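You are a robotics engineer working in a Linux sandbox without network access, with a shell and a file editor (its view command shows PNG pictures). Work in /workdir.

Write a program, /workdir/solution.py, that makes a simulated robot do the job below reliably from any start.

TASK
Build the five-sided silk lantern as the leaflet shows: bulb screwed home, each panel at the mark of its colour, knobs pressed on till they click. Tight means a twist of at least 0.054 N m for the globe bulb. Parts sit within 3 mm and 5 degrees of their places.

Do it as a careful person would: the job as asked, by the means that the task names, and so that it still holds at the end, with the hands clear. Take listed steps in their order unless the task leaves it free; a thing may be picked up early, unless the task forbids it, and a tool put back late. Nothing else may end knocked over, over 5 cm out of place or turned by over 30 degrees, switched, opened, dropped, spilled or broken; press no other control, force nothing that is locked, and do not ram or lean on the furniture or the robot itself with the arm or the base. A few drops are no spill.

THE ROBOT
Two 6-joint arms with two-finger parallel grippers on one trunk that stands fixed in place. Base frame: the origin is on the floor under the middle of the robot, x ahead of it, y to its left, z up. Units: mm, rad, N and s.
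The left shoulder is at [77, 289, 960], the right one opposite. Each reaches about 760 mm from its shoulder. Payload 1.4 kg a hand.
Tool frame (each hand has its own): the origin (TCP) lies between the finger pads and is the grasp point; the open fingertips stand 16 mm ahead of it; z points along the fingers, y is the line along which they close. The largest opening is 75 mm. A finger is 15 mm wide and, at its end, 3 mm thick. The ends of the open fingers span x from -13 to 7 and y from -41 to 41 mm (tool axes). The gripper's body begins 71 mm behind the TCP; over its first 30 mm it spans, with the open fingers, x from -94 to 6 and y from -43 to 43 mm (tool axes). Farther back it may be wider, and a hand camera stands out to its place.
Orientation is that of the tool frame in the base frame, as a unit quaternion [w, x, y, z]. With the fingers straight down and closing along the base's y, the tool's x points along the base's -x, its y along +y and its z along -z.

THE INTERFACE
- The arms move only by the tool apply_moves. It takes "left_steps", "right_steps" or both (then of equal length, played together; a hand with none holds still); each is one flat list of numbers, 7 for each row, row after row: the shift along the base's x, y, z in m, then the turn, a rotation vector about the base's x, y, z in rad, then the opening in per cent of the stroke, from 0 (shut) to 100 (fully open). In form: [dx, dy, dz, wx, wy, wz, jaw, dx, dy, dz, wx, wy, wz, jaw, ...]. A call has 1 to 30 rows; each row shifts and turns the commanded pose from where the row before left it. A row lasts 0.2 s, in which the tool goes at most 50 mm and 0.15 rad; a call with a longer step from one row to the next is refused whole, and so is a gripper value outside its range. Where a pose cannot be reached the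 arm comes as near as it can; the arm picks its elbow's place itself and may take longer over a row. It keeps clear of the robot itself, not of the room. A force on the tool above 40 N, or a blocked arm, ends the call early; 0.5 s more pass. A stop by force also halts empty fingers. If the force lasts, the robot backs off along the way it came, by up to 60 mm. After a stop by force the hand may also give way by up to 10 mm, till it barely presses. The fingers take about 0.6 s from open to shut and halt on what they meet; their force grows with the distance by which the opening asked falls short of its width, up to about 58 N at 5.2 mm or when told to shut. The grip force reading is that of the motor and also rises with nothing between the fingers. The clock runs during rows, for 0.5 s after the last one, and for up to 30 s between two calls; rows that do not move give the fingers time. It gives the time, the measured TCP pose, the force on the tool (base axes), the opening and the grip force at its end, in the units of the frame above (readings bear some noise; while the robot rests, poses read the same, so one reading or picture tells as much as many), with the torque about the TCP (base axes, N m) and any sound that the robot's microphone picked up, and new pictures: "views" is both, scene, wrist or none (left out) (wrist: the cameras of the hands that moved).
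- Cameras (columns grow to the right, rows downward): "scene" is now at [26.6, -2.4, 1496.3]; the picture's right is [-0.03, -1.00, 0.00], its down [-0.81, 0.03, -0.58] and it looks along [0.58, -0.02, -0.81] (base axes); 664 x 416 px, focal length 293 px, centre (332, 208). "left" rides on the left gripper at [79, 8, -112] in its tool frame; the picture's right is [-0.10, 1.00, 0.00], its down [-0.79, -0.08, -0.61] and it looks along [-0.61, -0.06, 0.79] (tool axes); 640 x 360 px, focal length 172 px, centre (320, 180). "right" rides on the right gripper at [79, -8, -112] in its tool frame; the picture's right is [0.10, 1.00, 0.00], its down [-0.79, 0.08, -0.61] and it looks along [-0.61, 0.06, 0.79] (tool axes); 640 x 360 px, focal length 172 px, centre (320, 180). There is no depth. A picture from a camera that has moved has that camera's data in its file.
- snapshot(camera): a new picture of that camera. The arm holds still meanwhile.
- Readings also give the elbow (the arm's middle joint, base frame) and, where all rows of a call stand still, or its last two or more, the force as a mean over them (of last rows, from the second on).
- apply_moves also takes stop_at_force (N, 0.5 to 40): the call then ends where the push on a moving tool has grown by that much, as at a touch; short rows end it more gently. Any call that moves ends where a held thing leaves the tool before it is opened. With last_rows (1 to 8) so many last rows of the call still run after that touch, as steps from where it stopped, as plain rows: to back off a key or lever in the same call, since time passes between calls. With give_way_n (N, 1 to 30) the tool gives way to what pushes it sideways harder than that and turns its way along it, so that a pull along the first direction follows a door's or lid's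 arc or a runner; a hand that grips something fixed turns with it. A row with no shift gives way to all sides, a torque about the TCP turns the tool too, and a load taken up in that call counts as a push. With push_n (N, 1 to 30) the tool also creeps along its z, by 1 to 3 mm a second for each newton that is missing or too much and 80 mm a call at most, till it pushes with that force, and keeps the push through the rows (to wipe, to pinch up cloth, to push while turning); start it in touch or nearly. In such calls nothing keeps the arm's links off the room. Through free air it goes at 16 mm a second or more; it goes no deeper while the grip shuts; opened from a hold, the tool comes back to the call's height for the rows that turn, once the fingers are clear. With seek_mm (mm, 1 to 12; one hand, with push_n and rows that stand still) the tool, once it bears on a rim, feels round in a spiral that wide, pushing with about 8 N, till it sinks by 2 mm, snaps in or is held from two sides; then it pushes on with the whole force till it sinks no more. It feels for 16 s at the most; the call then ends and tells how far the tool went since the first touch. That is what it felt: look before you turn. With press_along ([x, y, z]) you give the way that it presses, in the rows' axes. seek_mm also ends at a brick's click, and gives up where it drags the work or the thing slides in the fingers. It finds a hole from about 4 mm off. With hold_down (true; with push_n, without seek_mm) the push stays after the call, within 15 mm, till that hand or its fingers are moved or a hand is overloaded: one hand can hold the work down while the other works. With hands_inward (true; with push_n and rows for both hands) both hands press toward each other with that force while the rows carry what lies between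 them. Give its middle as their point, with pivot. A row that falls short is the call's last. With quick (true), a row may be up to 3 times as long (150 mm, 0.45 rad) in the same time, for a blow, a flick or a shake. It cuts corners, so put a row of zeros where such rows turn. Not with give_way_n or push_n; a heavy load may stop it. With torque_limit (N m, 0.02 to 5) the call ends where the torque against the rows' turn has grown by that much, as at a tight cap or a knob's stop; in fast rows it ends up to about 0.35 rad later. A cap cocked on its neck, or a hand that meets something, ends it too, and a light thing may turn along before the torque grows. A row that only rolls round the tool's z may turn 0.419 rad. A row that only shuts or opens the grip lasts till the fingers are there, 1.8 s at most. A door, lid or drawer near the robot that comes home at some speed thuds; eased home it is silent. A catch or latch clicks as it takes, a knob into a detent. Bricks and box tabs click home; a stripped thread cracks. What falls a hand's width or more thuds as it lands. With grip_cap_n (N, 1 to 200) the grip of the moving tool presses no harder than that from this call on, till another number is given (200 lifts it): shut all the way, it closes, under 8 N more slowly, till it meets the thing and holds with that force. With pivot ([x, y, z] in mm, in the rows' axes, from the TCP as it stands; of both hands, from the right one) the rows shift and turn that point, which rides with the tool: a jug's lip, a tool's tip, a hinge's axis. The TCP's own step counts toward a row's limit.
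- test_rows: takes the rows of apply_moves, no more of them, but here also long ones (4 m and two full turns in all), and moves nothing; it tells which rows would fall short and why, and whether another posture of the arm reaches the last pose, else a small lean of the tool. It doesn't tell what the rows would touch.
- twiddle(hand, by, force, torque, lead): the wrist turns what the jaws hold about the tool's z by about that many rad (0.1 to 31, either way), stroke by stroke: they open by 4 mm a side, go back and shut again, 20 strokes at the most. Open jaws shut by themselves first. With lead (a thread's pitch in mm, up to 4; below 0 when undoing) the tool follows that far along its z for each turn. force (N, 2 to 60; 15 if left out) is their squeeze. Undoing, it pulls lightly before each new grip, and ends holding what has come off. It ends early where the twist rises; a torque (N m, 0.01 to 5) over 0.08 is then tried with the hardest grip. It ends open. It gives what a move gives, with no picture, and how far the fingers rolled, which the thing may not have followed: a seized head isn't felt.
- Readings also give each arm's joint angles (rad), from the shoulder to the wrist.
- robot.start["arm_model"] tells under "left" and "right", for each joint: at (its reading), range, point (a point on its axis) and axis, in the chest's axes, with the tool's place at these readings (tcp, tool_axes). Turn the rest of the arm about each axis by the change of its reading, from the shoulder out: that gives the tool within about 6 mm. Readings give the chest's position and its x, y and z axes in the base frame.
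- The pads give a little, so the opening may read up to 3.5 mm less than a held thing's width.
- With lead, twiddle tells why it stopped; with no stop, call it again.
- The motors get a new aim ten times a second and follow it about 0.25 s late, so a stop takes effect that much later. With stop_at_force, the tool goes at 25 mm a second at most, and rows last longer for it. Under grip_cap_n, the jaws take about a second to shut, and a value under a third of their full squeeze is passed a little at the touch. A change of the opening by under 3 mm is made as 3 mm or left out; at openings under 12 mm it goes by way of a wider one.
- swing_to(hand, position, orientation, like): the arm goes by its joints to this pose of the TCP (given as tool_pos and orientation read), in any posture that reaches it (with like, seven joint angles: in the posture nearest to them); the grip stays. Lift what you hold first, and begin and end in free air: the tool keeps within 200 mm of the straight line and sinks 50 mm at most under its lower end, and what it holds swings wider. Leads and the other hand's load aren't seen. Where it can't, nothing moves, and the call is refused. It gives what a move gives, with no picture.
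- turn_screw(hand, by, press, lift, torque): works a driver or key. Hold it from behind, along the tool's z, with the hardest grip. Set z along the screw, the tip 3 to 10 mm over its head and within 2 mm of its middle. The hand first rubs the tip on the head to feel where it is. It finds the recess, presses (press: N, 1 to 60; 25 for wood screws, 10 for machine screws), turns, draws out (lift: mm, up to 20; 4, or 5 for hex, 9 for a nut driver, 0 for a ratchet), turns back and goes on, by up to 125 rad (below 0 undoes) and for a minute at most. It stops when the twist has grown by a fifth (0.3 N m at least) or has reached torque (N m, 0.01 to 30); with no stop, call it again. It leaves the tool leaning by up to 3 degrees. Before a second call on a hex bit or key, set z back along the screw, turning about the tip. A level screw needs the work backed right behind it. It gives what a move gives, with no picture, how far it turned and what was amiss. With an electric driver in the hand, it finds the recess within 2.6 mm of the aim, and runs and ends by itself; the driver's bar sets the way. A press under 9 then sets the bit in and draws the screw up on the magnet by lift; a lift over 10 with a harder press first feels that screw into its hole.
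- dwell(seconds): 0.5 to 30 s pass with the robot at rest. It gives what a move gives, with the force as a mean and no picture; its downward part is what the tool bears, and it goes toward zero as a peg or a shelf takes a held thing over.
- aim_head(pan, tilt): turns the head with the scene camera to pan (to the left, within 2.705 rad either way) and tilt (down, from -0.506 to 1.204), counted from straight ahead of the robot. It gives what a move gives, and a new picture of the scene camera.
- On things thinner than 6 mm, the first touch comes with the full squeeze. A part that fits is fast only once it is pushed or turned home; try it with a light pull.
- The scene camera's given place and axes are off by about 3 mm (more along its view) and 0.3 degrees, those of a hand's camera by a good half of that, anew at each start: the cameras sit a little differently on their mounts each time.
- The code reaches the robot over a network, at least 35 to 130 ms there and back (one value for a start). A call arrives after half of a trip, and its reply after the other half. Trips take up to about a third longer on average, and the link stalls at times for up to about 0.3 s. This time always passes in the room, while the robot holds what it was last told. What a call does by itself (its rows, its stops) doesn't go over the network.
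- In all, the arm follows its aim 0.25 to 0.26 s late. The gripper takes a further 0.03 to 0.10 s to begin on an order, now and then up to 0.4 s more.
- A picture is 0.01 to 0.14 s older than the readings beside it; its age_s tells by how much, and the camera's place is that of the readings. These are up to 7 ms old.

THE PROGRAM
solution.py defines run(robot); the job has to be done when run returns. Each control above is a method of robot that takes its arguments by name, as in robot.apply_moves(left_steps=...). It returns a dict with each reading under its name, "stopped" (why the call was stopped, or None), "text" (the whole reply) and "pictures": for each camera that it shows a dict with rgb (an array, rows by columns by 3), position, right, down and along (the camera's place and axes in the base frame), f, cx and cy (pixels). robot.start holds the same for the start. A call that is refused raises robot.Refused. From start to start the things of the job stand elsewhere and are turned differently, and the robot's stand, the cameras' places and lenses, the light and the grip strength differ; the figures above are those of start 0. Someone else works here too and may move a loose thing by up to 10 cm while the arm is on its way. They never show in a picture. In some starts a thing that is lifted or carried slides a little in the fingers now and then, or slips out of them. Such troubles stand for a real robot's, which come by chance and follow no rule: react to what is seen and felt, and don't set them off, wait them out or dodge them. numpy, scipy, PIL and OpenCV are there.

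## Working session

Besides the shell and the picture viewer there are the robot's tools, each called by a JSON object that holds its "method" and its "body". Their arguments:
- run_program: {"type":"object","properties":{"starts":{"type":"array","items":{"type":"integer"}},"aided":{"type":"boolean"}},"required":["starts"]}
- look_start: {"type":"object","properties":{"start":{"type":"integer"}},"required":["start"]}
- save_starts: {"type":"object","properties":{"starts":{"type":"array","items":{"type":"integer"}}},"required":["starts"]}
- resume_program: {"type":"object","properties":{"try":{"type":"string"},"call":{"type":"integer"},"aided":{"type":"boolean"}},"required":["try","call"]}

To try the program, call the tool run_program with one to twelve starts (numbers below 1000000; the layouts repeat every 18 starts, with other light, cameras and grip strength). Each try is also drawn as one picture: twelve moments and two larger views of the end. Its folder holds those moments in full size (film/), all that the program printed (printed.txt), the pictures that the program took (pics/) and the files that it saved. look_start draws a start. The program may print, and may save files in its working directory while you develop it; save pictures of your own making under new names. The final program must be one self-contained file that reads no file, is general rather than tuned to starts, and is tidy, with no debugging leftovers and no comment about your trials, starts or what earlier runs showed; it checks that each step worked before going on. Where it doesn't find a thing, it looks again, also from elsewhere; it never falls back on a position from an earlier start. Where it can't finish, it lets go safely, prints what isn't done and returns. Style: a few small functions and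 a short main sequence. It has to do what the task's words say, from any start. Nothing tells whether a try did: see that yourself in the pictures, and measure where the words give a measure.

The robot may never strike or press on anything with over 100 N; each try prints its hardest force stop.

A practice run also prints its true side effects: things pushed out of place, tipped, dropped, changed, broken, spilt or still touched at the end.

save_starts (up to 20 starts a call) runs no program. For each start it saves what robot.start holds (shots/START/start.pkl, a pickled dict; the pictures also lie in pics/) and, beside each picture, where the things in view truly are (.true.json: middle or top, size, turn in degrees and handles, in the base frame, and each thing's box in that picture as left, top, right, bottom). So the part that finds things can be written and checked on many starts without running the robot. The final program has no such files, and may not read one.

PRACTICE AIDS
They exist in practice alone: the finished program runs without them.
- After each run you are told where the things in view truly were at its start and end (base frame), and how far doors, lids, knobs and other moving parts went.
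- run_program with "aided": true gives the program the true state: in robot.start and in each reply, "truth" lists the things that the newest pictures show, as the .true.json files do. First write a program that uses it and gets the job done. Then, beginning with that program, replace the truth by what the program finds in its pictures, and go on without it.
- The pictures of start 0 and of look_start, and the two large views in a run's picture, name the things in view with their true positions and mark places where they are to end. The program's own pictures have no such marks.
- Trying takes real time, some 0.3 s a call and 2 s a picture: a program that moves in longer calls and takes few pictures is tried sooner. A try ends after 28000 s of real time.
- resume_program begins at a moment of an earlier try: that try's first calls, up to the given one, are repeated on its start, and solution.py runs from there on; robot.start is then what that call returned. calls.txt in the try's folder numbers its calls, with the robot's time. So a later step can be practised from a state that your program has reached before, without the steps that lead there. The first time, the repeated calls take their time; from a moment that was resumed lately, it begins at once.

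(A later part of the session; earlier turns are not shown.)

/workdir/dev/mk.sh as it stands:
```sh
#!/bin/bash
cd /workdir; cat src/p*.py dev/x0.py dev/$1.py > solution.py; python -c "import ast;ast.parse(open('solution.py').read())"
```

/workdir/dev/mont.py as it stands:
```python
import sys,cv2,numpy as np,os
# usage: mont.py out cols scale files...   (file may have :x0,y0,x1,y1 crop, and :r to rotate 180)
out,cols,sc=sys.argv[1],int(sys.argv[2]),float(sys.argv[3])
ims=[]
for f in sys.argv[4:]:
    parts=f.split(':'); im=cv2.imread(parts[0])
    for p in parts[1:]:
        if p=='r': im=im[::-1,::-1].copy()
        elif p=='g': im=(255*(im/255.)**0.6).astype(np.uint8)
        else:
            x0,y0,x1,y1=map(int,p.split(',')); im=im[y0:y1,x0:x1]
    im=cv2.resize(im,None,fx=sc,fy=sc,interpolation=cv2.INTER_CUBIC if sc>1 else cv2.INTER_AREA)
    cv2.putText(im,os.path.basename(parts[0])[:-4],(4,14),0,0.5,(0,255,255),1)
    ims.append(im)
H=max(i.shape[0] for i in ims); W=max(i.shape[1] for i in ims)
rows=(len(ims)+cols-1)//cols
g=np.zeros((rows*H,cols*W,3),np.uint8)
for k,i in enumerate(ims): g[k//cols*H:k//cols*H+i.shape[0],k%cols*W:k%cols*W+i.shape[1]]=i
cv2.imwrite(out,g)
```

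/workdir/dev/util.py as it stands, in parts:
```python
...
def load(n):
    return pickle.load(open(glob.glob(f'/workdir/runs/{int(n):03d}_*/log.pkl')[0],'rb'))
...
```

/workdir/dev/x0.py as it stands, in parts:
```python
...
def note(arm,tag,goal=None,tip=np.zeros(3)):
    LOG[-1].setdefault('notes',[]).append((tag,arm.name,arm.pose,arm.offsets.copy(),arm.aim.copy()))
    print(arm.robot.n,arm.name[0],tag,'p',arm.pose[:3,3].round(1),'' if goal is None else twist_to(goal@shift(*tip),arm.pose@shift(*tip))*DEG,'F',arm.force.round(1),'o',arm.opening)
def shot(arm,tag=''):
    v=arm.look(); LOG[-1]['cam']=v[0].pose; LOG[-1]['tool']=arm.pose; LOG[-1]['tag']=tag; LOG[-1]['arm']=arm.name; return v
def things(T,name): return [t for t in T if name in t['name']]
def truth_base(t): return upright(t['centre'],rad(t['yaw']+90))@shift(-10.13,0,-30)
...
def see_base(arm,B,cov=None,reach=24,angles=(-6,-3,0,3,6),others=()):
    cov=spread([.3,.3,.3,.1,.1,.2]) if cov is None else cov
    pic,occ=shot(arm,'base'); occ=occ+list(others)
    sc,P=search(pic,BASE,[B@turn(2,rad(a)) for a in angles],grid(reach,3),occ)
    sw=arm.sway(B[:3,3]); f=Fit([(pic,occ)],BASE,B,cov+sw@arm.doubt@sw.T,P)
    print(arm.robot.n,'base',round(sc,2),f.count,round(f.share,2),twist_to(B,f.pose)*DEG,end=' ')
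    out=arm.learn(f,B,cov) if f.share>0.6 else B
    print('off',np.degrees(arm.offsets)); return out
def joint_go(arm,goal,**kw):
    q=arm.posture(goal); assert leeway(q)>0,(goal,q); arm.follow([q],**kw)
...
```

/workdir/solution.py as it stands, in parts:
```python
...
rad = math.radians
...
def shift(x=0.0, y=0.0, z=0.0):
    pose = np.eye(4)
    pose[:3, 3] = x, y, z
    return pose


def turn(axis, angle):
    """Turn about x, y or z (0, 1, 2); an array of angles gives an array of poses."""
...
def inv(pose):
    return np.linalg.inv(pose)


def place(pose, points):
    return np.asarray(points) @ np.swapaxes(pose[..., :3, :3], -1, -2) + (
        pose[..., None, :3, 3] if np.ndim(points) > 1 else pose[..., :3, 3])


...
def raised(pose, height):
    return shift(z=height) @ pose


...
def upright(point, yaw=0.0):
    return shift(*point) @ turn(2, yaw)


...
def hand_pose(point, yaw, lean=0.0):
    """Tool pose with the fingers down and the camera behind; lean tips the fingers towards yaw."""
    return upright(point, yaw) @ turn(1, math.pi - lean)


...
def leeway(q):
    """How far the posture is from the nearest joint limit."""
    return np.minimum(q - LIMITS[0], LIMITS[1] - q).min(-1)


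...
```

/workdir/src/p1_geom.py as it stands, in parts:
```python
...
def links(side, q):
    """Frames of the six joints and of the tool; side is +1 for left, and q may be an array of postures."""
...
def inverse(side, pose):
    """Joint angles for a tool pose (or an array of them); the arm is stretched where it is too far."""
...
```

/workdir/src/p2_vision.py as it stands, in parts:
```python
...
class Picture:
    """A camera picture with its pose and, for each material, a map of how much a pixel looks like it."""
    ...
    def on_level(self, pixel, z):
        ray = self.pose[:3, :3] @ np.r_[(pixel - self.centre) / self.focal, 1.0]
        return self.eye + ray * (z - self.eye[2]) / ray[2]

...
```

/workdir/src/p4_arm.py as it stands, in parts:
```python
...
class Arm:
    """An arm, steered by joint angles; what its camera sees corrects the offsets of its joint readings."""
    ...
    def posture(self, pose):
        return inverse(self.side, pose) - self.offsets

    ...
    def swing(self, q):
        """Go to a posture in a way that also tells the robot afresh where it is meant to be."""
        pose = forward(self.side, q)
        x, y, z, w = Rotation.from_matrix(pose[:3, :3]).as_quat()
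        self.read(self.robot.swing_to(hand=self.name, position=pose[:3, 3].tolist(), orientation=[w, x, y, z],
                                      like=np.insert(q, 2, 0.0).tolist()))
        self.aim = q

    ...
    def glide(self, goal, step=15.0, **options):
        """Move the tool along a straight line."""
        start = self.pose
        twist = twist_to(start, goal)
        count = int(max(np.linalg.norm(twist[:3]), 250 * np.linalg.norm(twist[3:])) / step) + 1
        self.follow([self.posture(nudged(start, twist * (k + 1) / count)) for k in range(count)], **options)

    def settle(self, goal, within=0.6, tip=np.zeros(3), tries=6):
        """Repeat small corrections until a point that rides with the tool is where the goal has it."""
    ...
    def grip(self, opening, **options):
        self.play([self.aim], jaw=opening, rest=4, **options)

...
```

View /workdir/tmp/a.png

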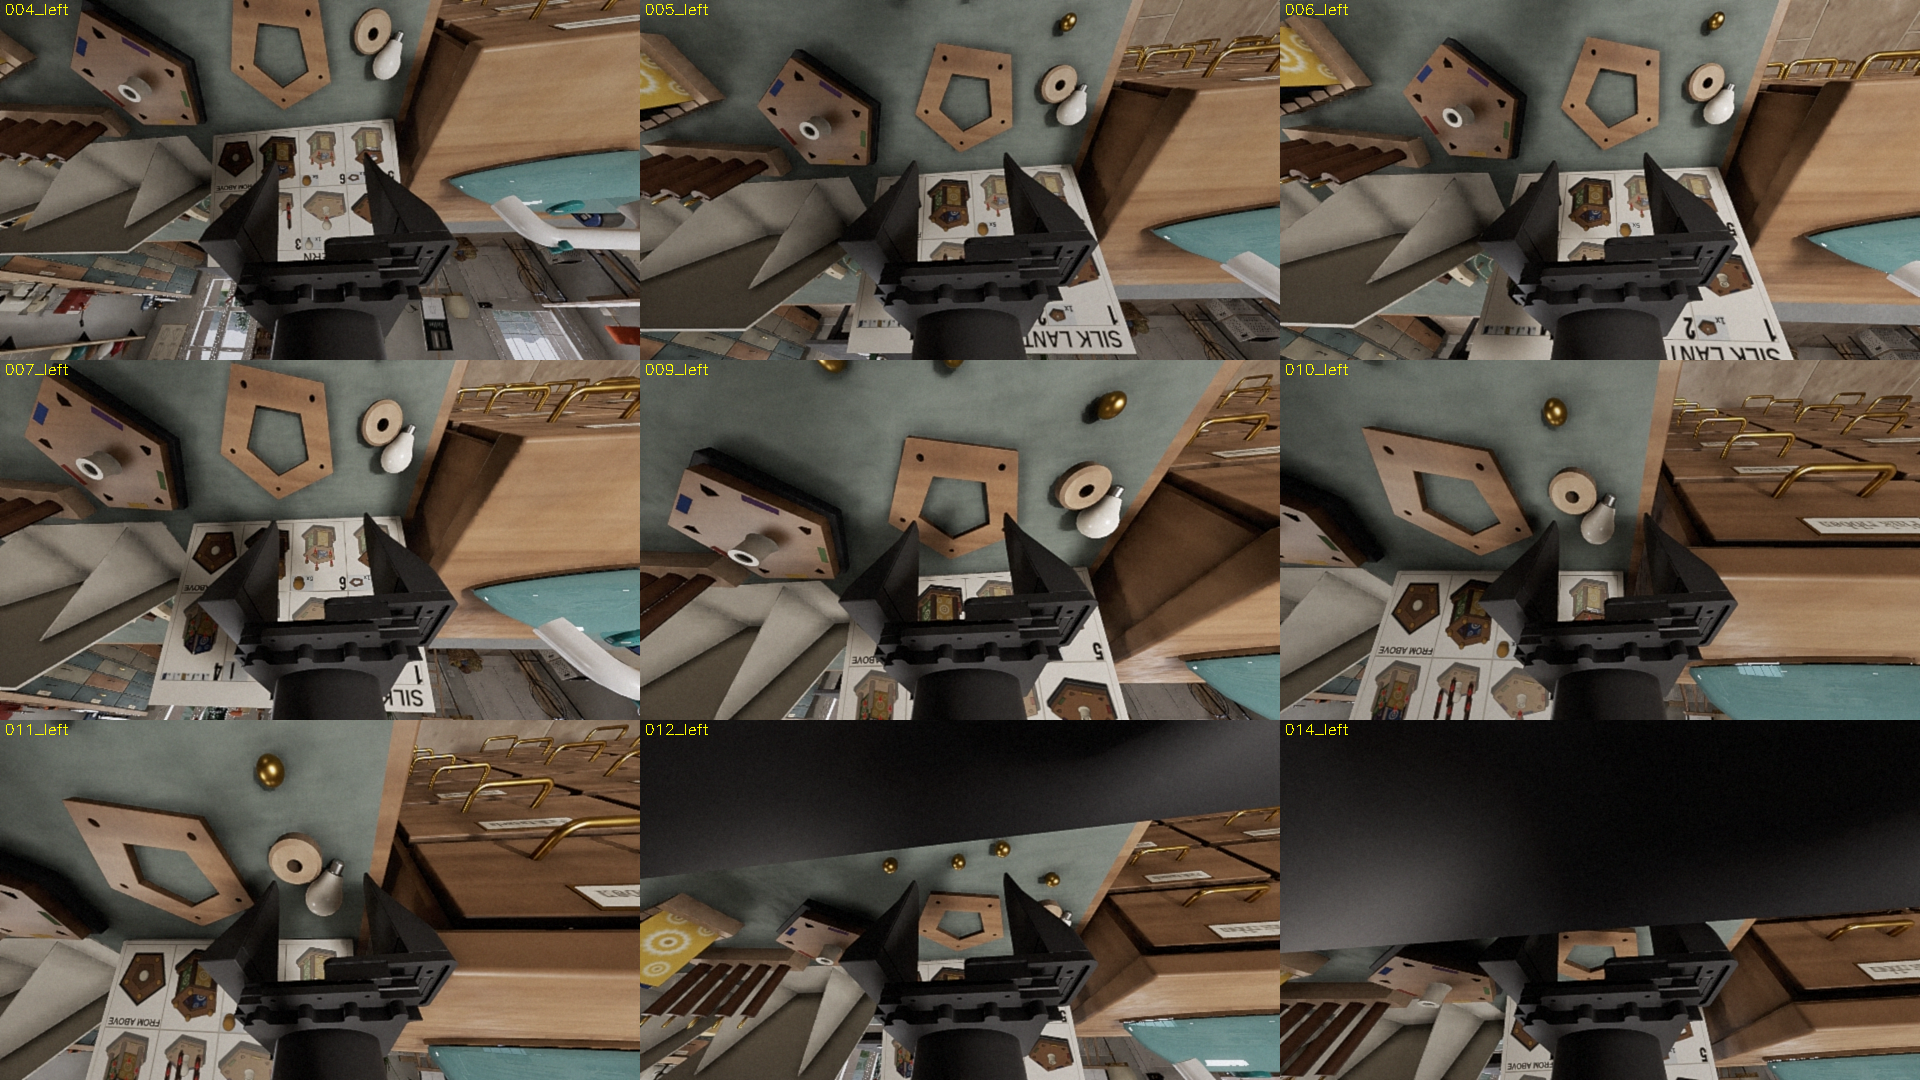

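View /workdir/runs/007_start1/film.png

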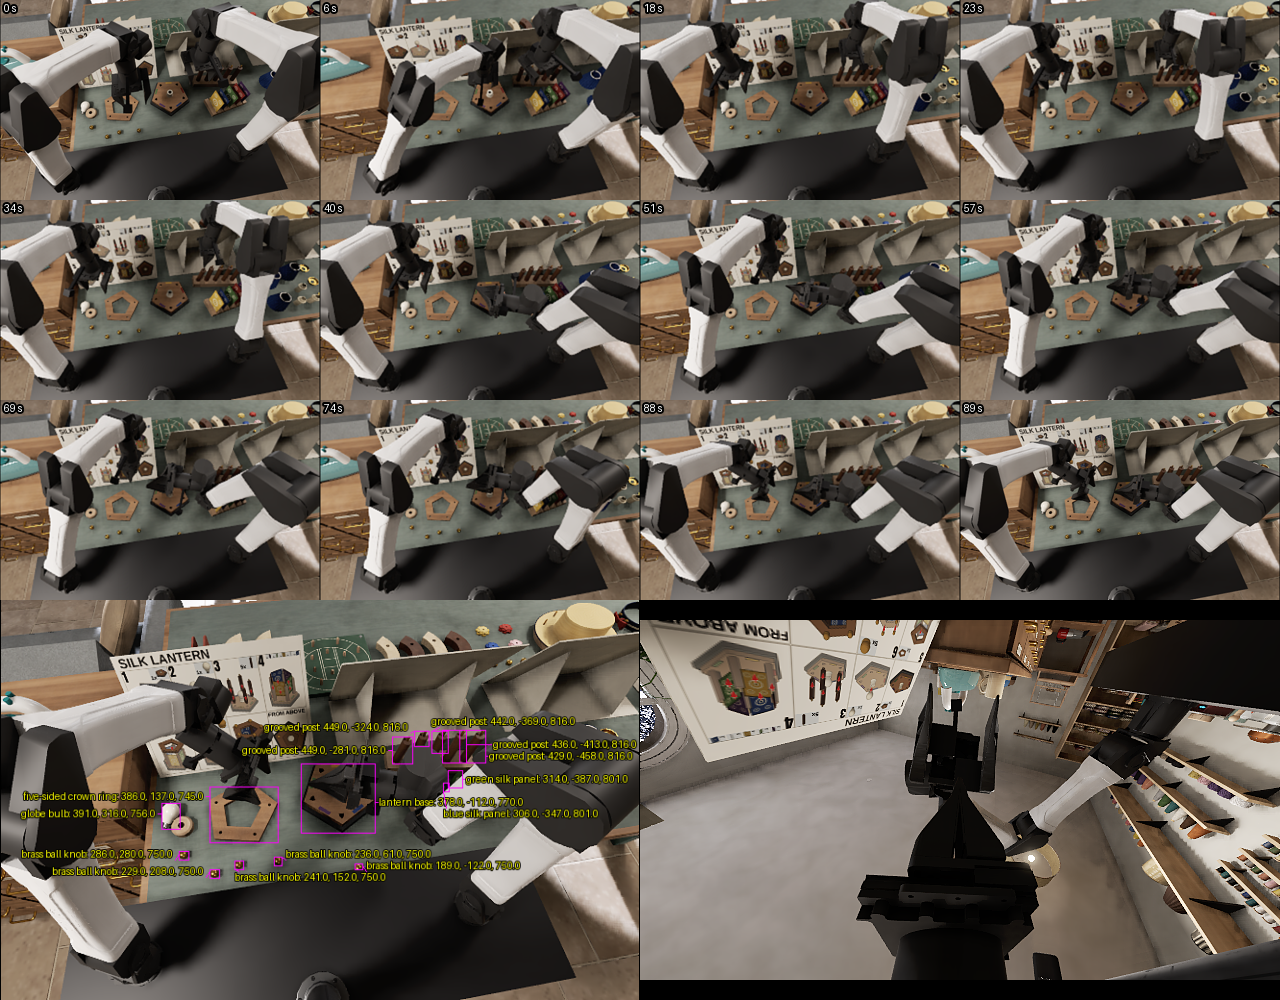

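```bash
cd /workdir; P=runs/007_start1/pics; python dev/mont.py tmp/a.png 2 1.3 $P/019_right.png:g $P/031_right.png:g $P/033_right.png:g $P/087_left.png:g; python dev/mont.py tmp/b.png 1 3 runs/003_start1/pics/003_scene.png:120,40,664,260:g
```

```text
(no output)
```

View /workdir/tmp/a.png

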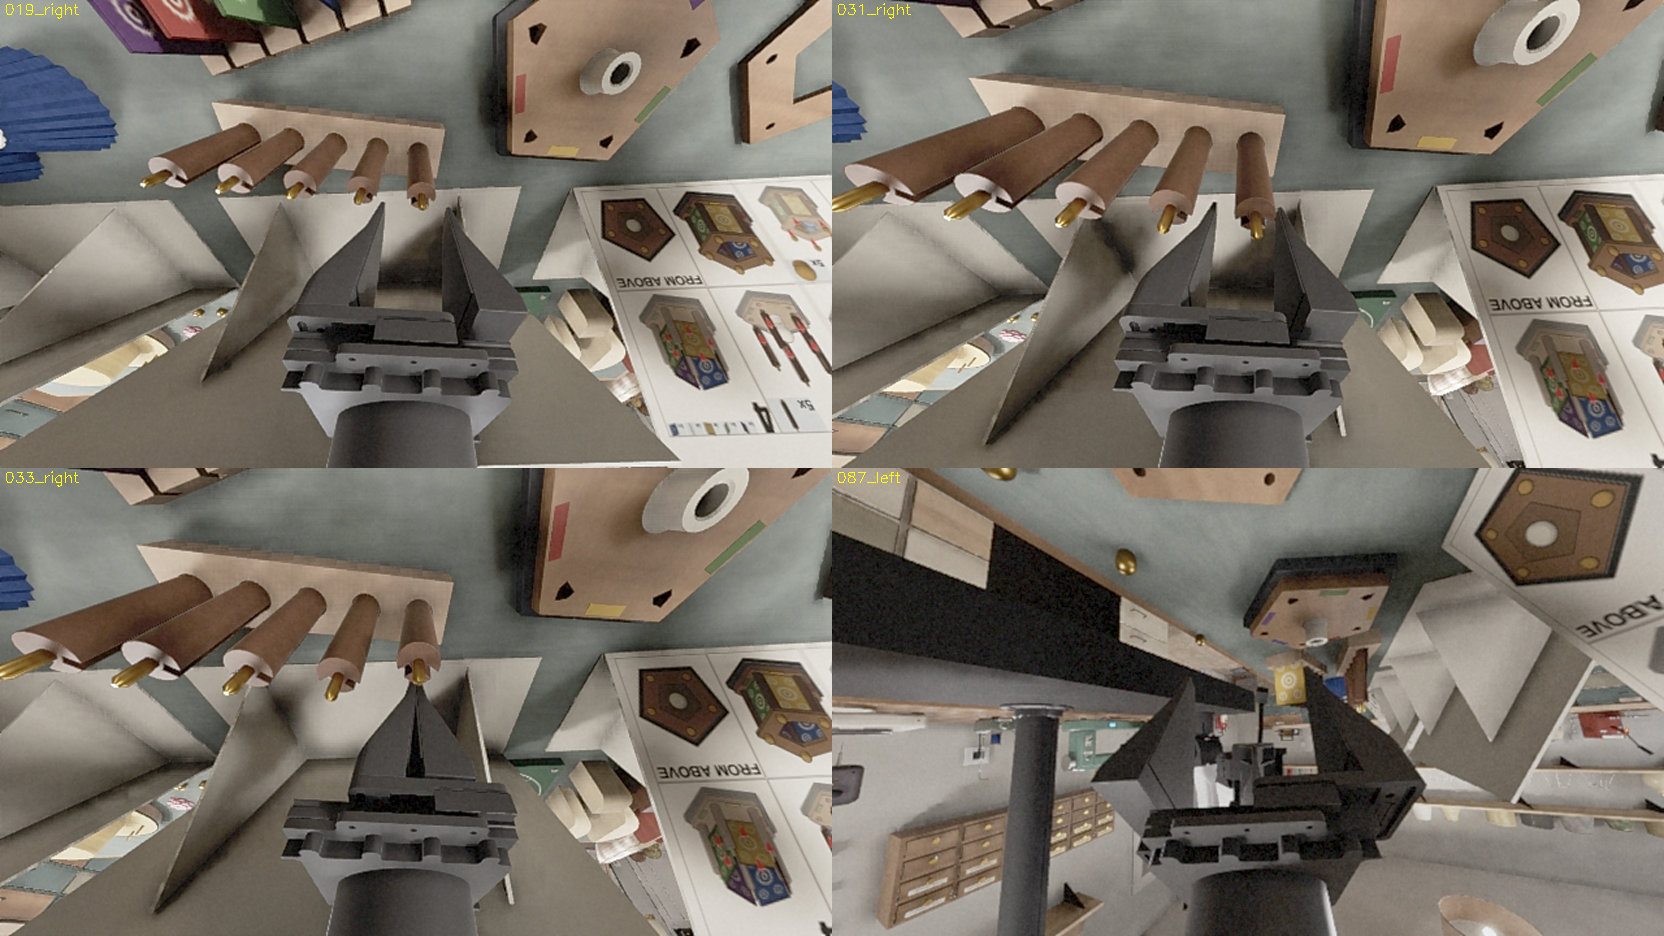

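View /workdir/tmp/b.png

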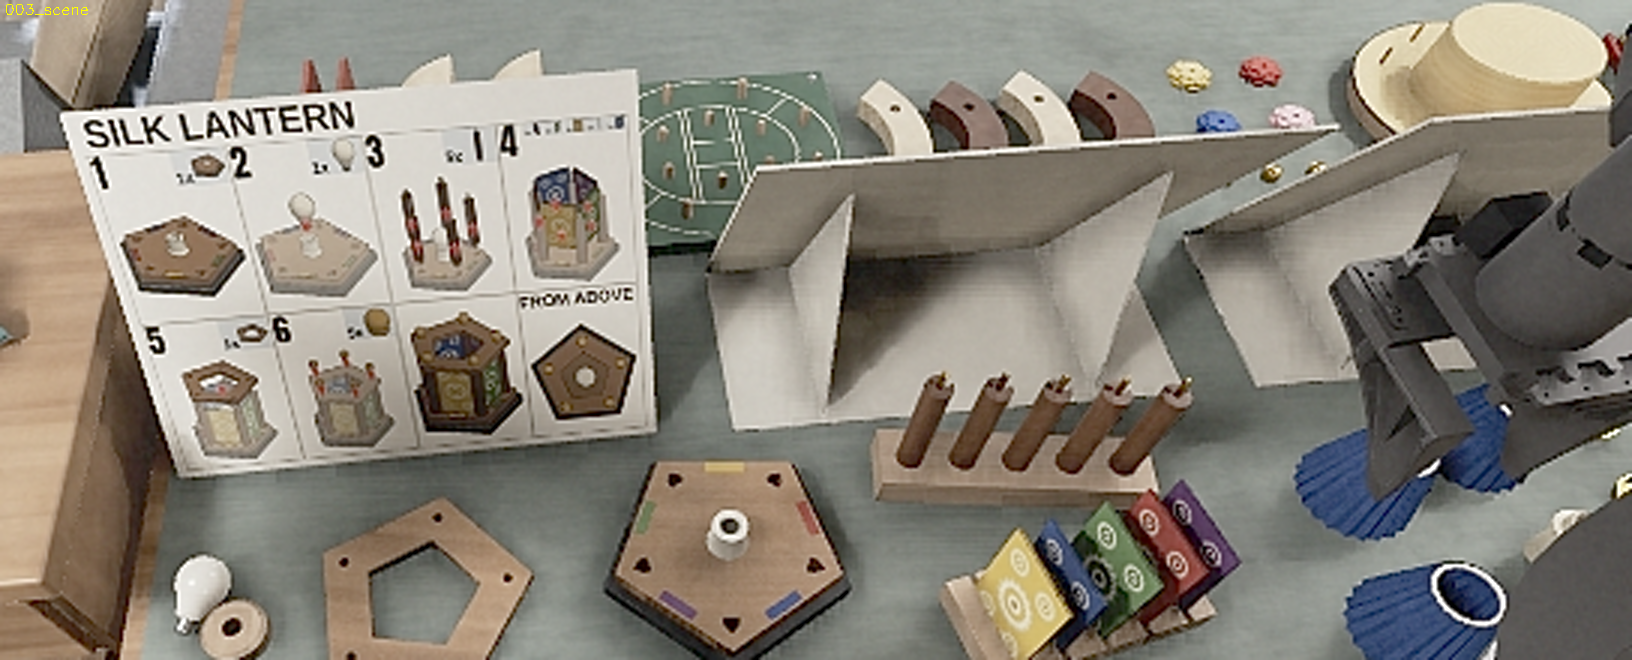

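```bash
cd /workdir/dev; cat > a12.py <<'E'
from util import *
d=json.load(open('../runs/003_start1/pics/003_scene.json')); d['rgb']=cv2.imread('../runs/003_start1/pics/003_scene.png')[:,:,::-1]
p=Picture(d); A=np.array
bl,br=p.on_level(A([179.3,198.7]),741),p.on_level(A([338.7,183.3]),741); W=np.linalg.norm(bl-br); print('leaflet foot',bl,br,W)
print('easel foot',p.on_level(A([364,182.7]),741),p.on_level(A([356,130.7]),741))
for z in range(880,1100,20):
    a,b,c,e=[p.on_level(A(u),z) for u in ((140.7,77.3),(332.3,63.7),(372.3,96),(566,82.7))]
    print(z,a[:2],b[:2],np.linalg.norm(a-b).round(),'|',c[:2],e[:2],np.linalg.norm(c-e).round())
L=load(7)
for r in L:
    for n in r.get('notes',[]):
        if n[0]=='at': print([f[:3,3].round() for f in links(-1,inverse(-1,n[2]))], r['right_elbow'])
E
python a12.py; cd ..; python dev/mont.py tmp/a.png 3 1 $(for i in 0 2 3 4 5 6 7 8 9 10 11 12; do echo shots/$i/pics/000_scene.png:40,20,664,320; done)
```

```text
leaflet foot [514.6 348.3 741. ] [520.69 -77.27 741.  ] 425.6211582932355
easel foot [ 515.68 -146.1   741.  ] [ 704.72 -150.38  741.  ]
880 [830.39 437.13] [834.26 -91.71] 529.0 | [ 693.66 -183.14] [ 691.52 -713.87] 531.0
900 [803.8  422.56] [807.53 -88.92] 511.0 | [ 671.55 -177.34] [ 669.48 -690.66] 513.0
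920 [777.2  407.99] [780.81 -86.13] 494.0 | [ 649.44 -171.55] [ 647.44 -667.45] 496.0
940 [750.6  393.42] [754.08 -83.34] 477.0 | [ 627.33 -165.76] [ 625.4  -644.24] 478.0
960 [724.   378.85] [727.36 -80.55] 459.0 | [ 605.22 -159.97] [ 603.36 -621.02] 461.0
980 [697.41 364.28] [700.63 -77.76] 442.0 | [ 583.11 -154.18] [ 581.32 -597.81] 444.0
1000 [670.81 349.72] [673.91 -74.97] 425.0 | [ 561.   -148.39] [ 559.28 -574.6 ] 426.0
1020 [644.21 335.15] [647.19 -72.18] 407.0 | [ 538.9 -142.6] [ 537.25 -551.39] 409.0
1040 [617.61 320.58] [620.46 -69.39] 390.0 | [ 516.79 -136.8 ] [ 515.21 -528.17] 391.0
1060 [591.02 306.01] [593.74 -66.6 ] 373.0 | [ 494.68 -131.01] [ 493.17 -504.96] 374.0
1080 [564.42 291.44] [567.01 -63.81] 355.0 | [ 472.57 -125.22] [ 471.13 -481.75] 357.0
[array([  60., -300.,  960.]), array([  80., -299.,  960.]), array([ 251., -294., 1161.]), array([ 498., -287., 1108.]), array([ 502., -287., 1034.]), array([ 502., -287., 1034.]), array([ 469., -280.,  865.])] [261.0, -298.0, 1152.0]
[array([  60., -300.,  960.]), array([  80., -299.,  960.]), array([ 251., -294., 1161.]), array([ 498., -287., 1107.]), array([ 502., -287., 1033.]), array([ 502., -287., 1033.]), array([ 469., -281.,  865.])] [261.0, -298.0, 1152.0]
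```

View /workdir/tmp/a.png

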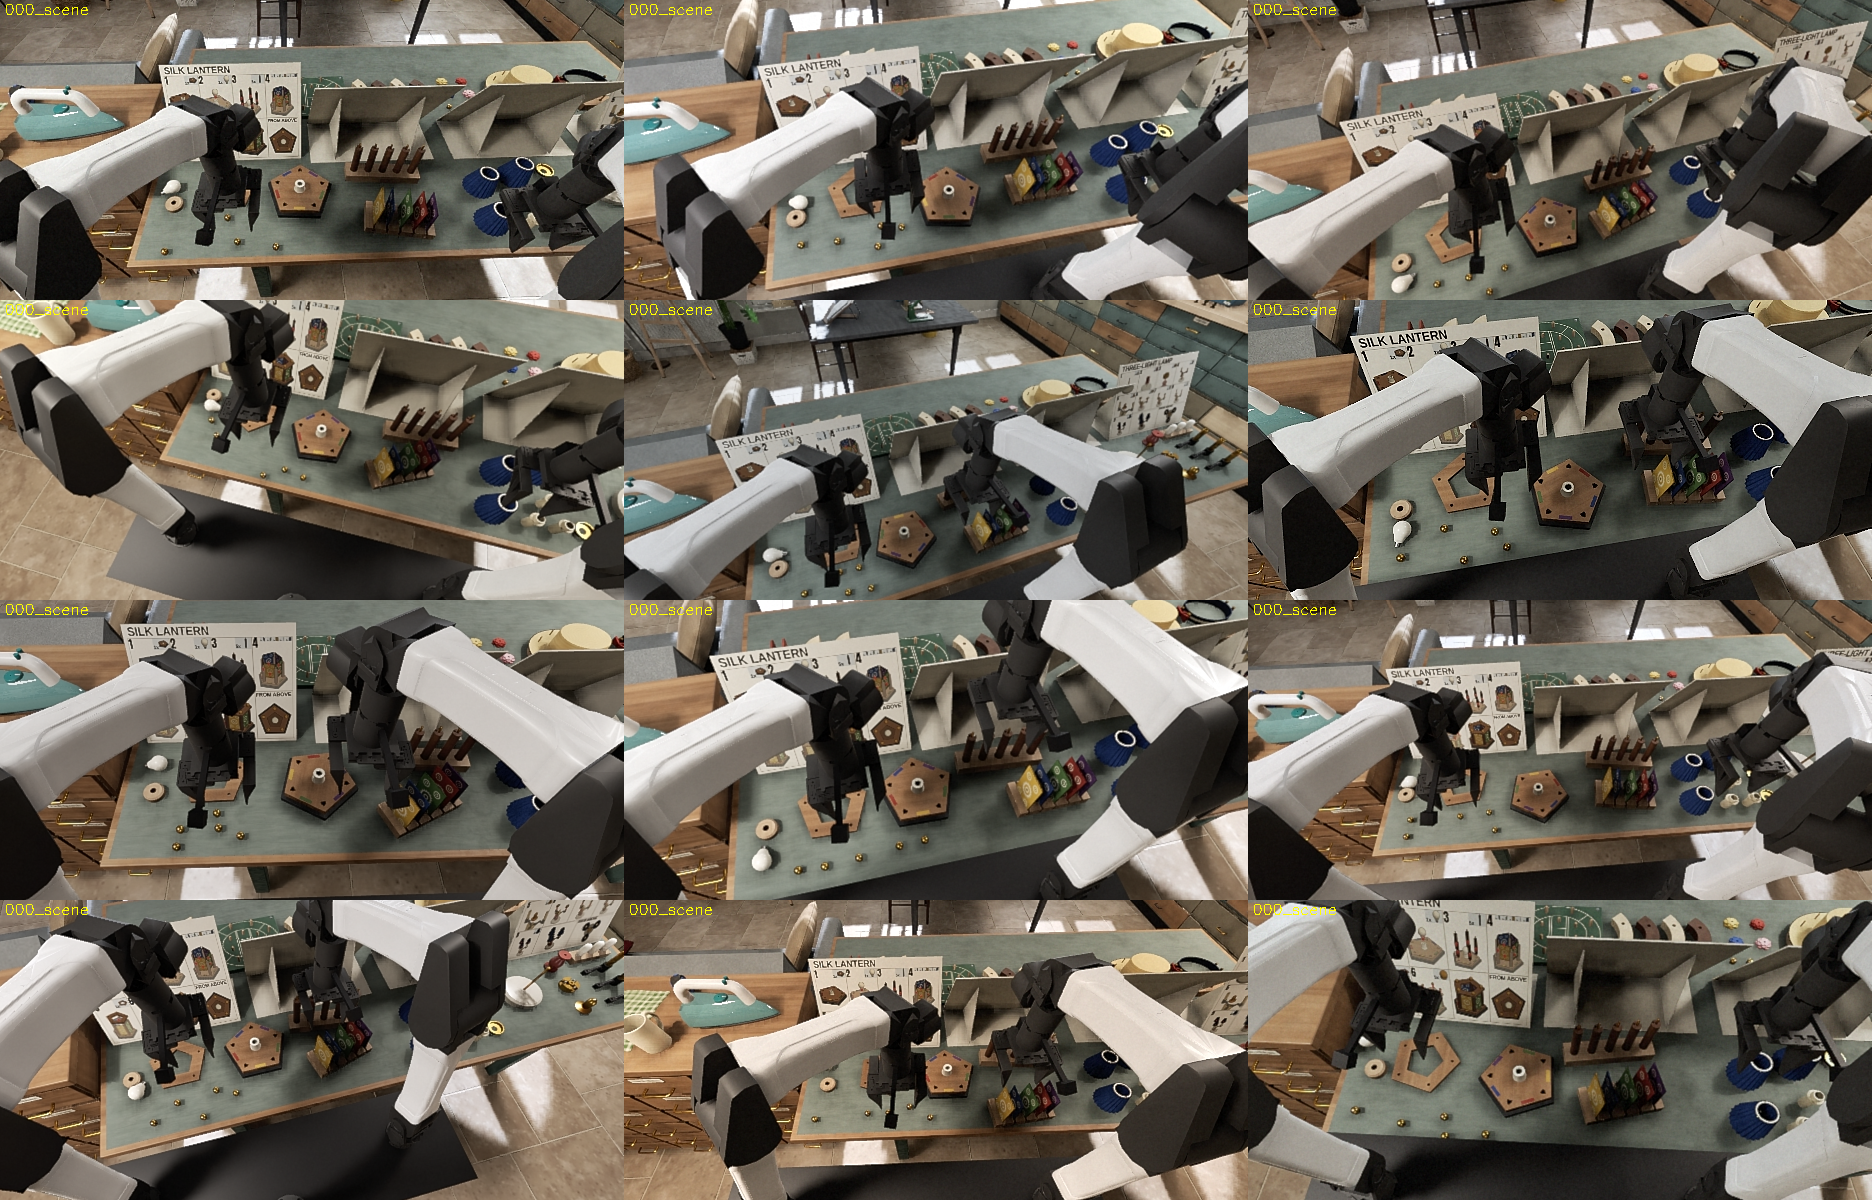

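```bash
cd /workdir
cat > dev/e4.py <<'E'
def show(L,R,held,rolls,where=(45,0,-45)):
    """held: part frame (origin at the point to show, z up along the part) in the tool frame"""
    VL=hand_pose((400,60,930),rad(-20))
    tip=place(VL,np.array(where,float)); first=True
    for k,roll in enumerate(rolls):
        H=hand_pose(tip,rad(70),rad(80))@turn(2,rad(roll))@turn(1,math.pi)@inv(held)
        print(roll,R.posture(H),leeway(R.posture(H)))
        if leeway(R.posture(H))<0.02: continue
        back=shift(-10,-30,0)
        if first:
            joint_go(R,back@H); joint_go(L,VL@shift(y=60),jaw=0); L.glide(VL); L.settle(VL,1.5); first=False
        joint_go(R,back@H); R.glide(H); R.settle(H,1.5); shot(L,'show%d'%roll); R.glide(back@H)
    return VL,H
@guard
def run(robot):
    L,R=Arm(robot,'left'),Arm(robot,'right'); T=robot.truth
    B=truth_base(things(T,'base')[0])
    L.swing(L.posture(hand_pose((380,100,900),rad(-60),rad(20)))); R.swing(R.posture(hand_pose((330,-300,960),rad(20))))
    joint_go(L,hand_pose((390,-50,880),rad(-60),rad(20))); see_base(L,B)
    joint_go(L,hand_pose((380,200,930),rad(-20)))
    joint_go(R,hand_pose((400,-130,900),rad(20),rad(20))); see_base(R,B)
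    joint_go(R,hand_pose((380,-150,880),rad(-10),rad(30))); see_base(R,B)
    p=max(things(T,'post'),key=lambda t:t['centre'][1]); x,y,_=p['centre']; yaw=rad(p['yaw']-180)
    G=hand_pose((x,y,850),yaw,rad(20))
    joint_go(R,raised(G,70)@shift(x=40),jaw=40); R.glide(raised(G,65)); note(R,'above',raised(G,65)); shot(R)
    R.glide(G,8); note(R,'at',G); R.settle(G); note(R,'at',G); shot(R)
    R.grip(0); note(R,'grip',G); shot(R)
    held=inv(R.pose)@upright((x,y,750),yaw)
    R.glide(raised(G,50),8); note(R,'lift',raised(G,50)); shot(R)
    H=hand_pose((380,-200,930),rad(20),rad(20)); joint_go(R,H); note(R,'carry',H)
    VL,H=show(L,R,held,(-75,-40,0,40,80))
    joint_go(L,hand_pose((400,60,930),rad(-20))@shift(y=70))
    H=hand_pose((350,45,960),rad(70),rad(80))@turn(1,math.pi)@inv(held)
    joint_go(R,H); tip=(H@held)[:3,3]
    V=hand_pose(tip+[0,0,-30],rad(-110),rad(45)); joint_go(L,shift(25,70,0)@V,jaw=75); L.glide(V); shot(L,'end'); shot(R)
    L.glide(shift(25,70,0)@V); joint_go(L,hand_pose((330,250,930),rad(-20)))
    joint_go(R,hand_pose((380,-120,930),rad(20),rad(20))); shot(R)
E
dev/mk.sh e4
```

```text
(no output)
```

{"method": "run_program", "body": {"starts": [1], "aided": true}}

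```text
start 1: the program crashed; ended at 76 s after 62 calls; force stops 0; side effects: ln post0 is still touched; picture: runs/008_start1/film.png
truly, at the start (base frame, mm): lantern base middle [378.0, -112.0, 770.0], turned 84.0 degrees; grooved post middle [456.0, -280.0, 816.0], turned 172.0 degrees; blue silk panel middle [306.0, -347.0, 801.0], turned 12.0 degrees; grooved post middle [449.0, -324.0, 816.0], turned 172.0 degrees; red silk panel middle [322.0, -422.0, 801.0], turned 12.0 degrees; grooved post middle [442.0, -369.0, 816.0], turned 172.0 degrees; yellow silk panel middle [299.0, -316.0, 801.0], turned 12.0 degrees; grooved post middle [436.0, -413.0, 816.0], turned 172.0 degrees; green silk panel middle [314.0, -387.0, 801.0], turned 12.0 degrees; grooved post middle [429.0, -458.0, 816.0], turned 172.0 degrees; purple silk panel middle [329.0, -453.0, 801.0], turned 12.0 degrees; five-sided crown ring middle [386.0, 137.0, 745.0], turned -102.0 degrees; globe bulb middle [391.0, 316.0, 756.0], turned 115.0 degrees; brass ball knob middle [189.0, -122.0, 750.0], turned -76.0 degrees; brass ball knob middle [241.0, 152.0, 750.0], turned -52.0 degrees; brass ball knob middle [236.0, 61.0, 750.0], turned -118.0 degrees
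truly, at the end (base frame, mm): lantern base middle [378.0, -112.0, 770.0], turned 84.0 degrees; grooved post middle [324.0, -16.0, 993.0], turned 161.0 degrees; grooved post middle [449.0, -326.0, 816.0], turned 170.0 degrees; red silk panel middle [322.0, -422.0, 801.0], turned 12.0 degrees; grooved post middle [442.0, -370.0, 816.0], turned 172.0 degrees; yellow silk panel middle [299.0, -316.0, 801.0], turned 12.0 degrees; grooved post middle [436.0, -415.0, 816.0], turned 172.0 degrees; green silk panel middle [314.0, -387.0, 801.0], turned 12.0 degrees; grooved post middle [429.0, -459.0, 816.0], turned 172.0 degrees; purple silk panel middle [329.0, -453.0, 801.0], turned 12.0 degrees; five-sided crown ring middle [386.0, 137.0, 745.0], turned -102.0 degrees; globe bulb middle [391.0, 316.0, 756.0], turned 115.0 degrees; brass ball knob middle [189.0, -122.0, 750.0], turned -76.0 degrees; brass ball knob middle [241.0, 152.0, 750.0], turned -52.0 degrees; brass ball knob middle [236.0, 61.0, 750.0], turned -118.0 degrees; brass ball knob middle [229.0, 208.0, 750.0], turned -18.0 degrees
4 base 0.29 334 0.94 [  7.66 -16.36   7.84  -1.29  -4.88  -0.86] off [-2.36  2.72 -3.75  5.28 -2.99 -0.47]
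7 base 0.49 286 0.93 [-5.87 -3.46 -4.02 -0.12  3.08 -3.16] off [ 1.14 -2.56  2.77 -3.04  0.56 -2.34]
9 base 0.66 315 0.92 [ 2.29 -0.06 -0.21  0.15 -0.31  0.26] off [ 1.29 -2.58  2.64 -2.48  0.61 -2.02]
11 r above p [ 456.7 -279.6  915.3] [0.66 0.4  0.34 0.14 0.08 0.35] F [-3.6  0.1 -1.1] o 40.0
13 r at p [ 455.4 -280.2  849.8] [-0.59 -0.21 -0.22 -0.06  0.55  0.18] F [ 1.1 -0.5  0.9] o 40.0
19 r at p [ 456.3 -280.8  849.3] [ 0.3  -0.79 -0.67 -0.09  0.18 -0.02] F [0.3 0.9 1.3] o 40.0
21 r grip p [ 456.2 -279.9  849.1] [ 0.19  0.11 -0.89  0.18  0.21  0.08] F [0.2 0.8 0.7] o 21.6
23 r lift p [ 455.9 -280.3  898.4] [-0.09 -0.31 -1.62  0.08  0.13  0.04] F [ 0.4 -0.4 -1.5] o 21.6
25 r carry p [ 379.9 -200.6  932.9] [-0.06 -0.59  2.88  0.15 -0.35 -0.11] F [ 1.3  0.5 -0.2] o 21.6
-75 [ 0.48  0.03  2.66 -0.91  0.51 -1.37] 0.39340092312273
-40 [ 0.49  0.17  2.71 -1.42  0.63 -0.53] 0.11208072173173167
0 [ 0.51  0.21  2.74 -1.56  0.88  0.17] -0.021044764829531104
40 [ 0.55  0.11  2.76 -1.36  1.13  0.77] 0.17244207094644493
80 [ 0.57 -0.03  2.73 -0.98  1.27  1.35] 0.3189703867544571
Traceback (most recent call last):
  File "solution.py", line 560, in run
    try: f(Rec(robot))
         ~^^^^^^^^^^^^
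  File "solution.py", line 596, in run
    joint_go(R,H); tip=(H@held)[:3,3]
    ~~~~~~~~^^^^^
  File "solution.py", line 557, in joint_go
    q=arm.posture(goal); assert leeway(q)>0,(goal,q); arm.follow([q],**kw)
                                ^^^^^^^^^^^
AssertionError: (array([[  0.06,  -0.94,   0.33, 316.5 ],
       [  0.16,   0.34,   0.93, -46.65],
       [ -0.99,  -0.  ,   0.17, 977.38],
       [  0.  ,   0.  ,   0.  ,   1.  ]]), array([ 0.41,  0.27,  2.84, -1.73,  0.78,  0.2 ]))
```

```bash
cd /workdir; cat > dev/pics.py <<'E'
import sys,glob,os,subprocess
# pics.py run cols scale crop idx...   (idx into sorted wrist pictures; 'l' lists)
d=glob.glob(f'/workdir/runs/{int(sys.argv[1]):03d}_*')[0]+'/pics/'
fs=sorted([f for f in os.listdir(d) if f.endswith('png') and not f.startswith('000')],key=lambda f:int(f.split('_')[0]))
if len(sys.argv)<3: print(*[f'{i}:{f[:-4]}' for i,f in enumerate(fs)]); sys.exit()
crop=':'+sys.argv[4] if sys.argv[4]!='-' else ''
subprocess.run(['python','/workdir/dev/mont.py','/workdir/tmp/a.png',sys.argv[2],sys.argv[3]]+[d+fs[int(i)]+crop+':g' for i in sys.argv[5:]])
E
python dev/pics.py 8; python dev/pics.py 8 2 1.5 0,0,640,300 7 8 9 10 5 6
```

```text
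0:004_left 1:008_right 2:010_right 3:014_right 4:024_right 5:026_right 6:028_right 7:042_left 8:048_left 9:061_left 10:073_left
```

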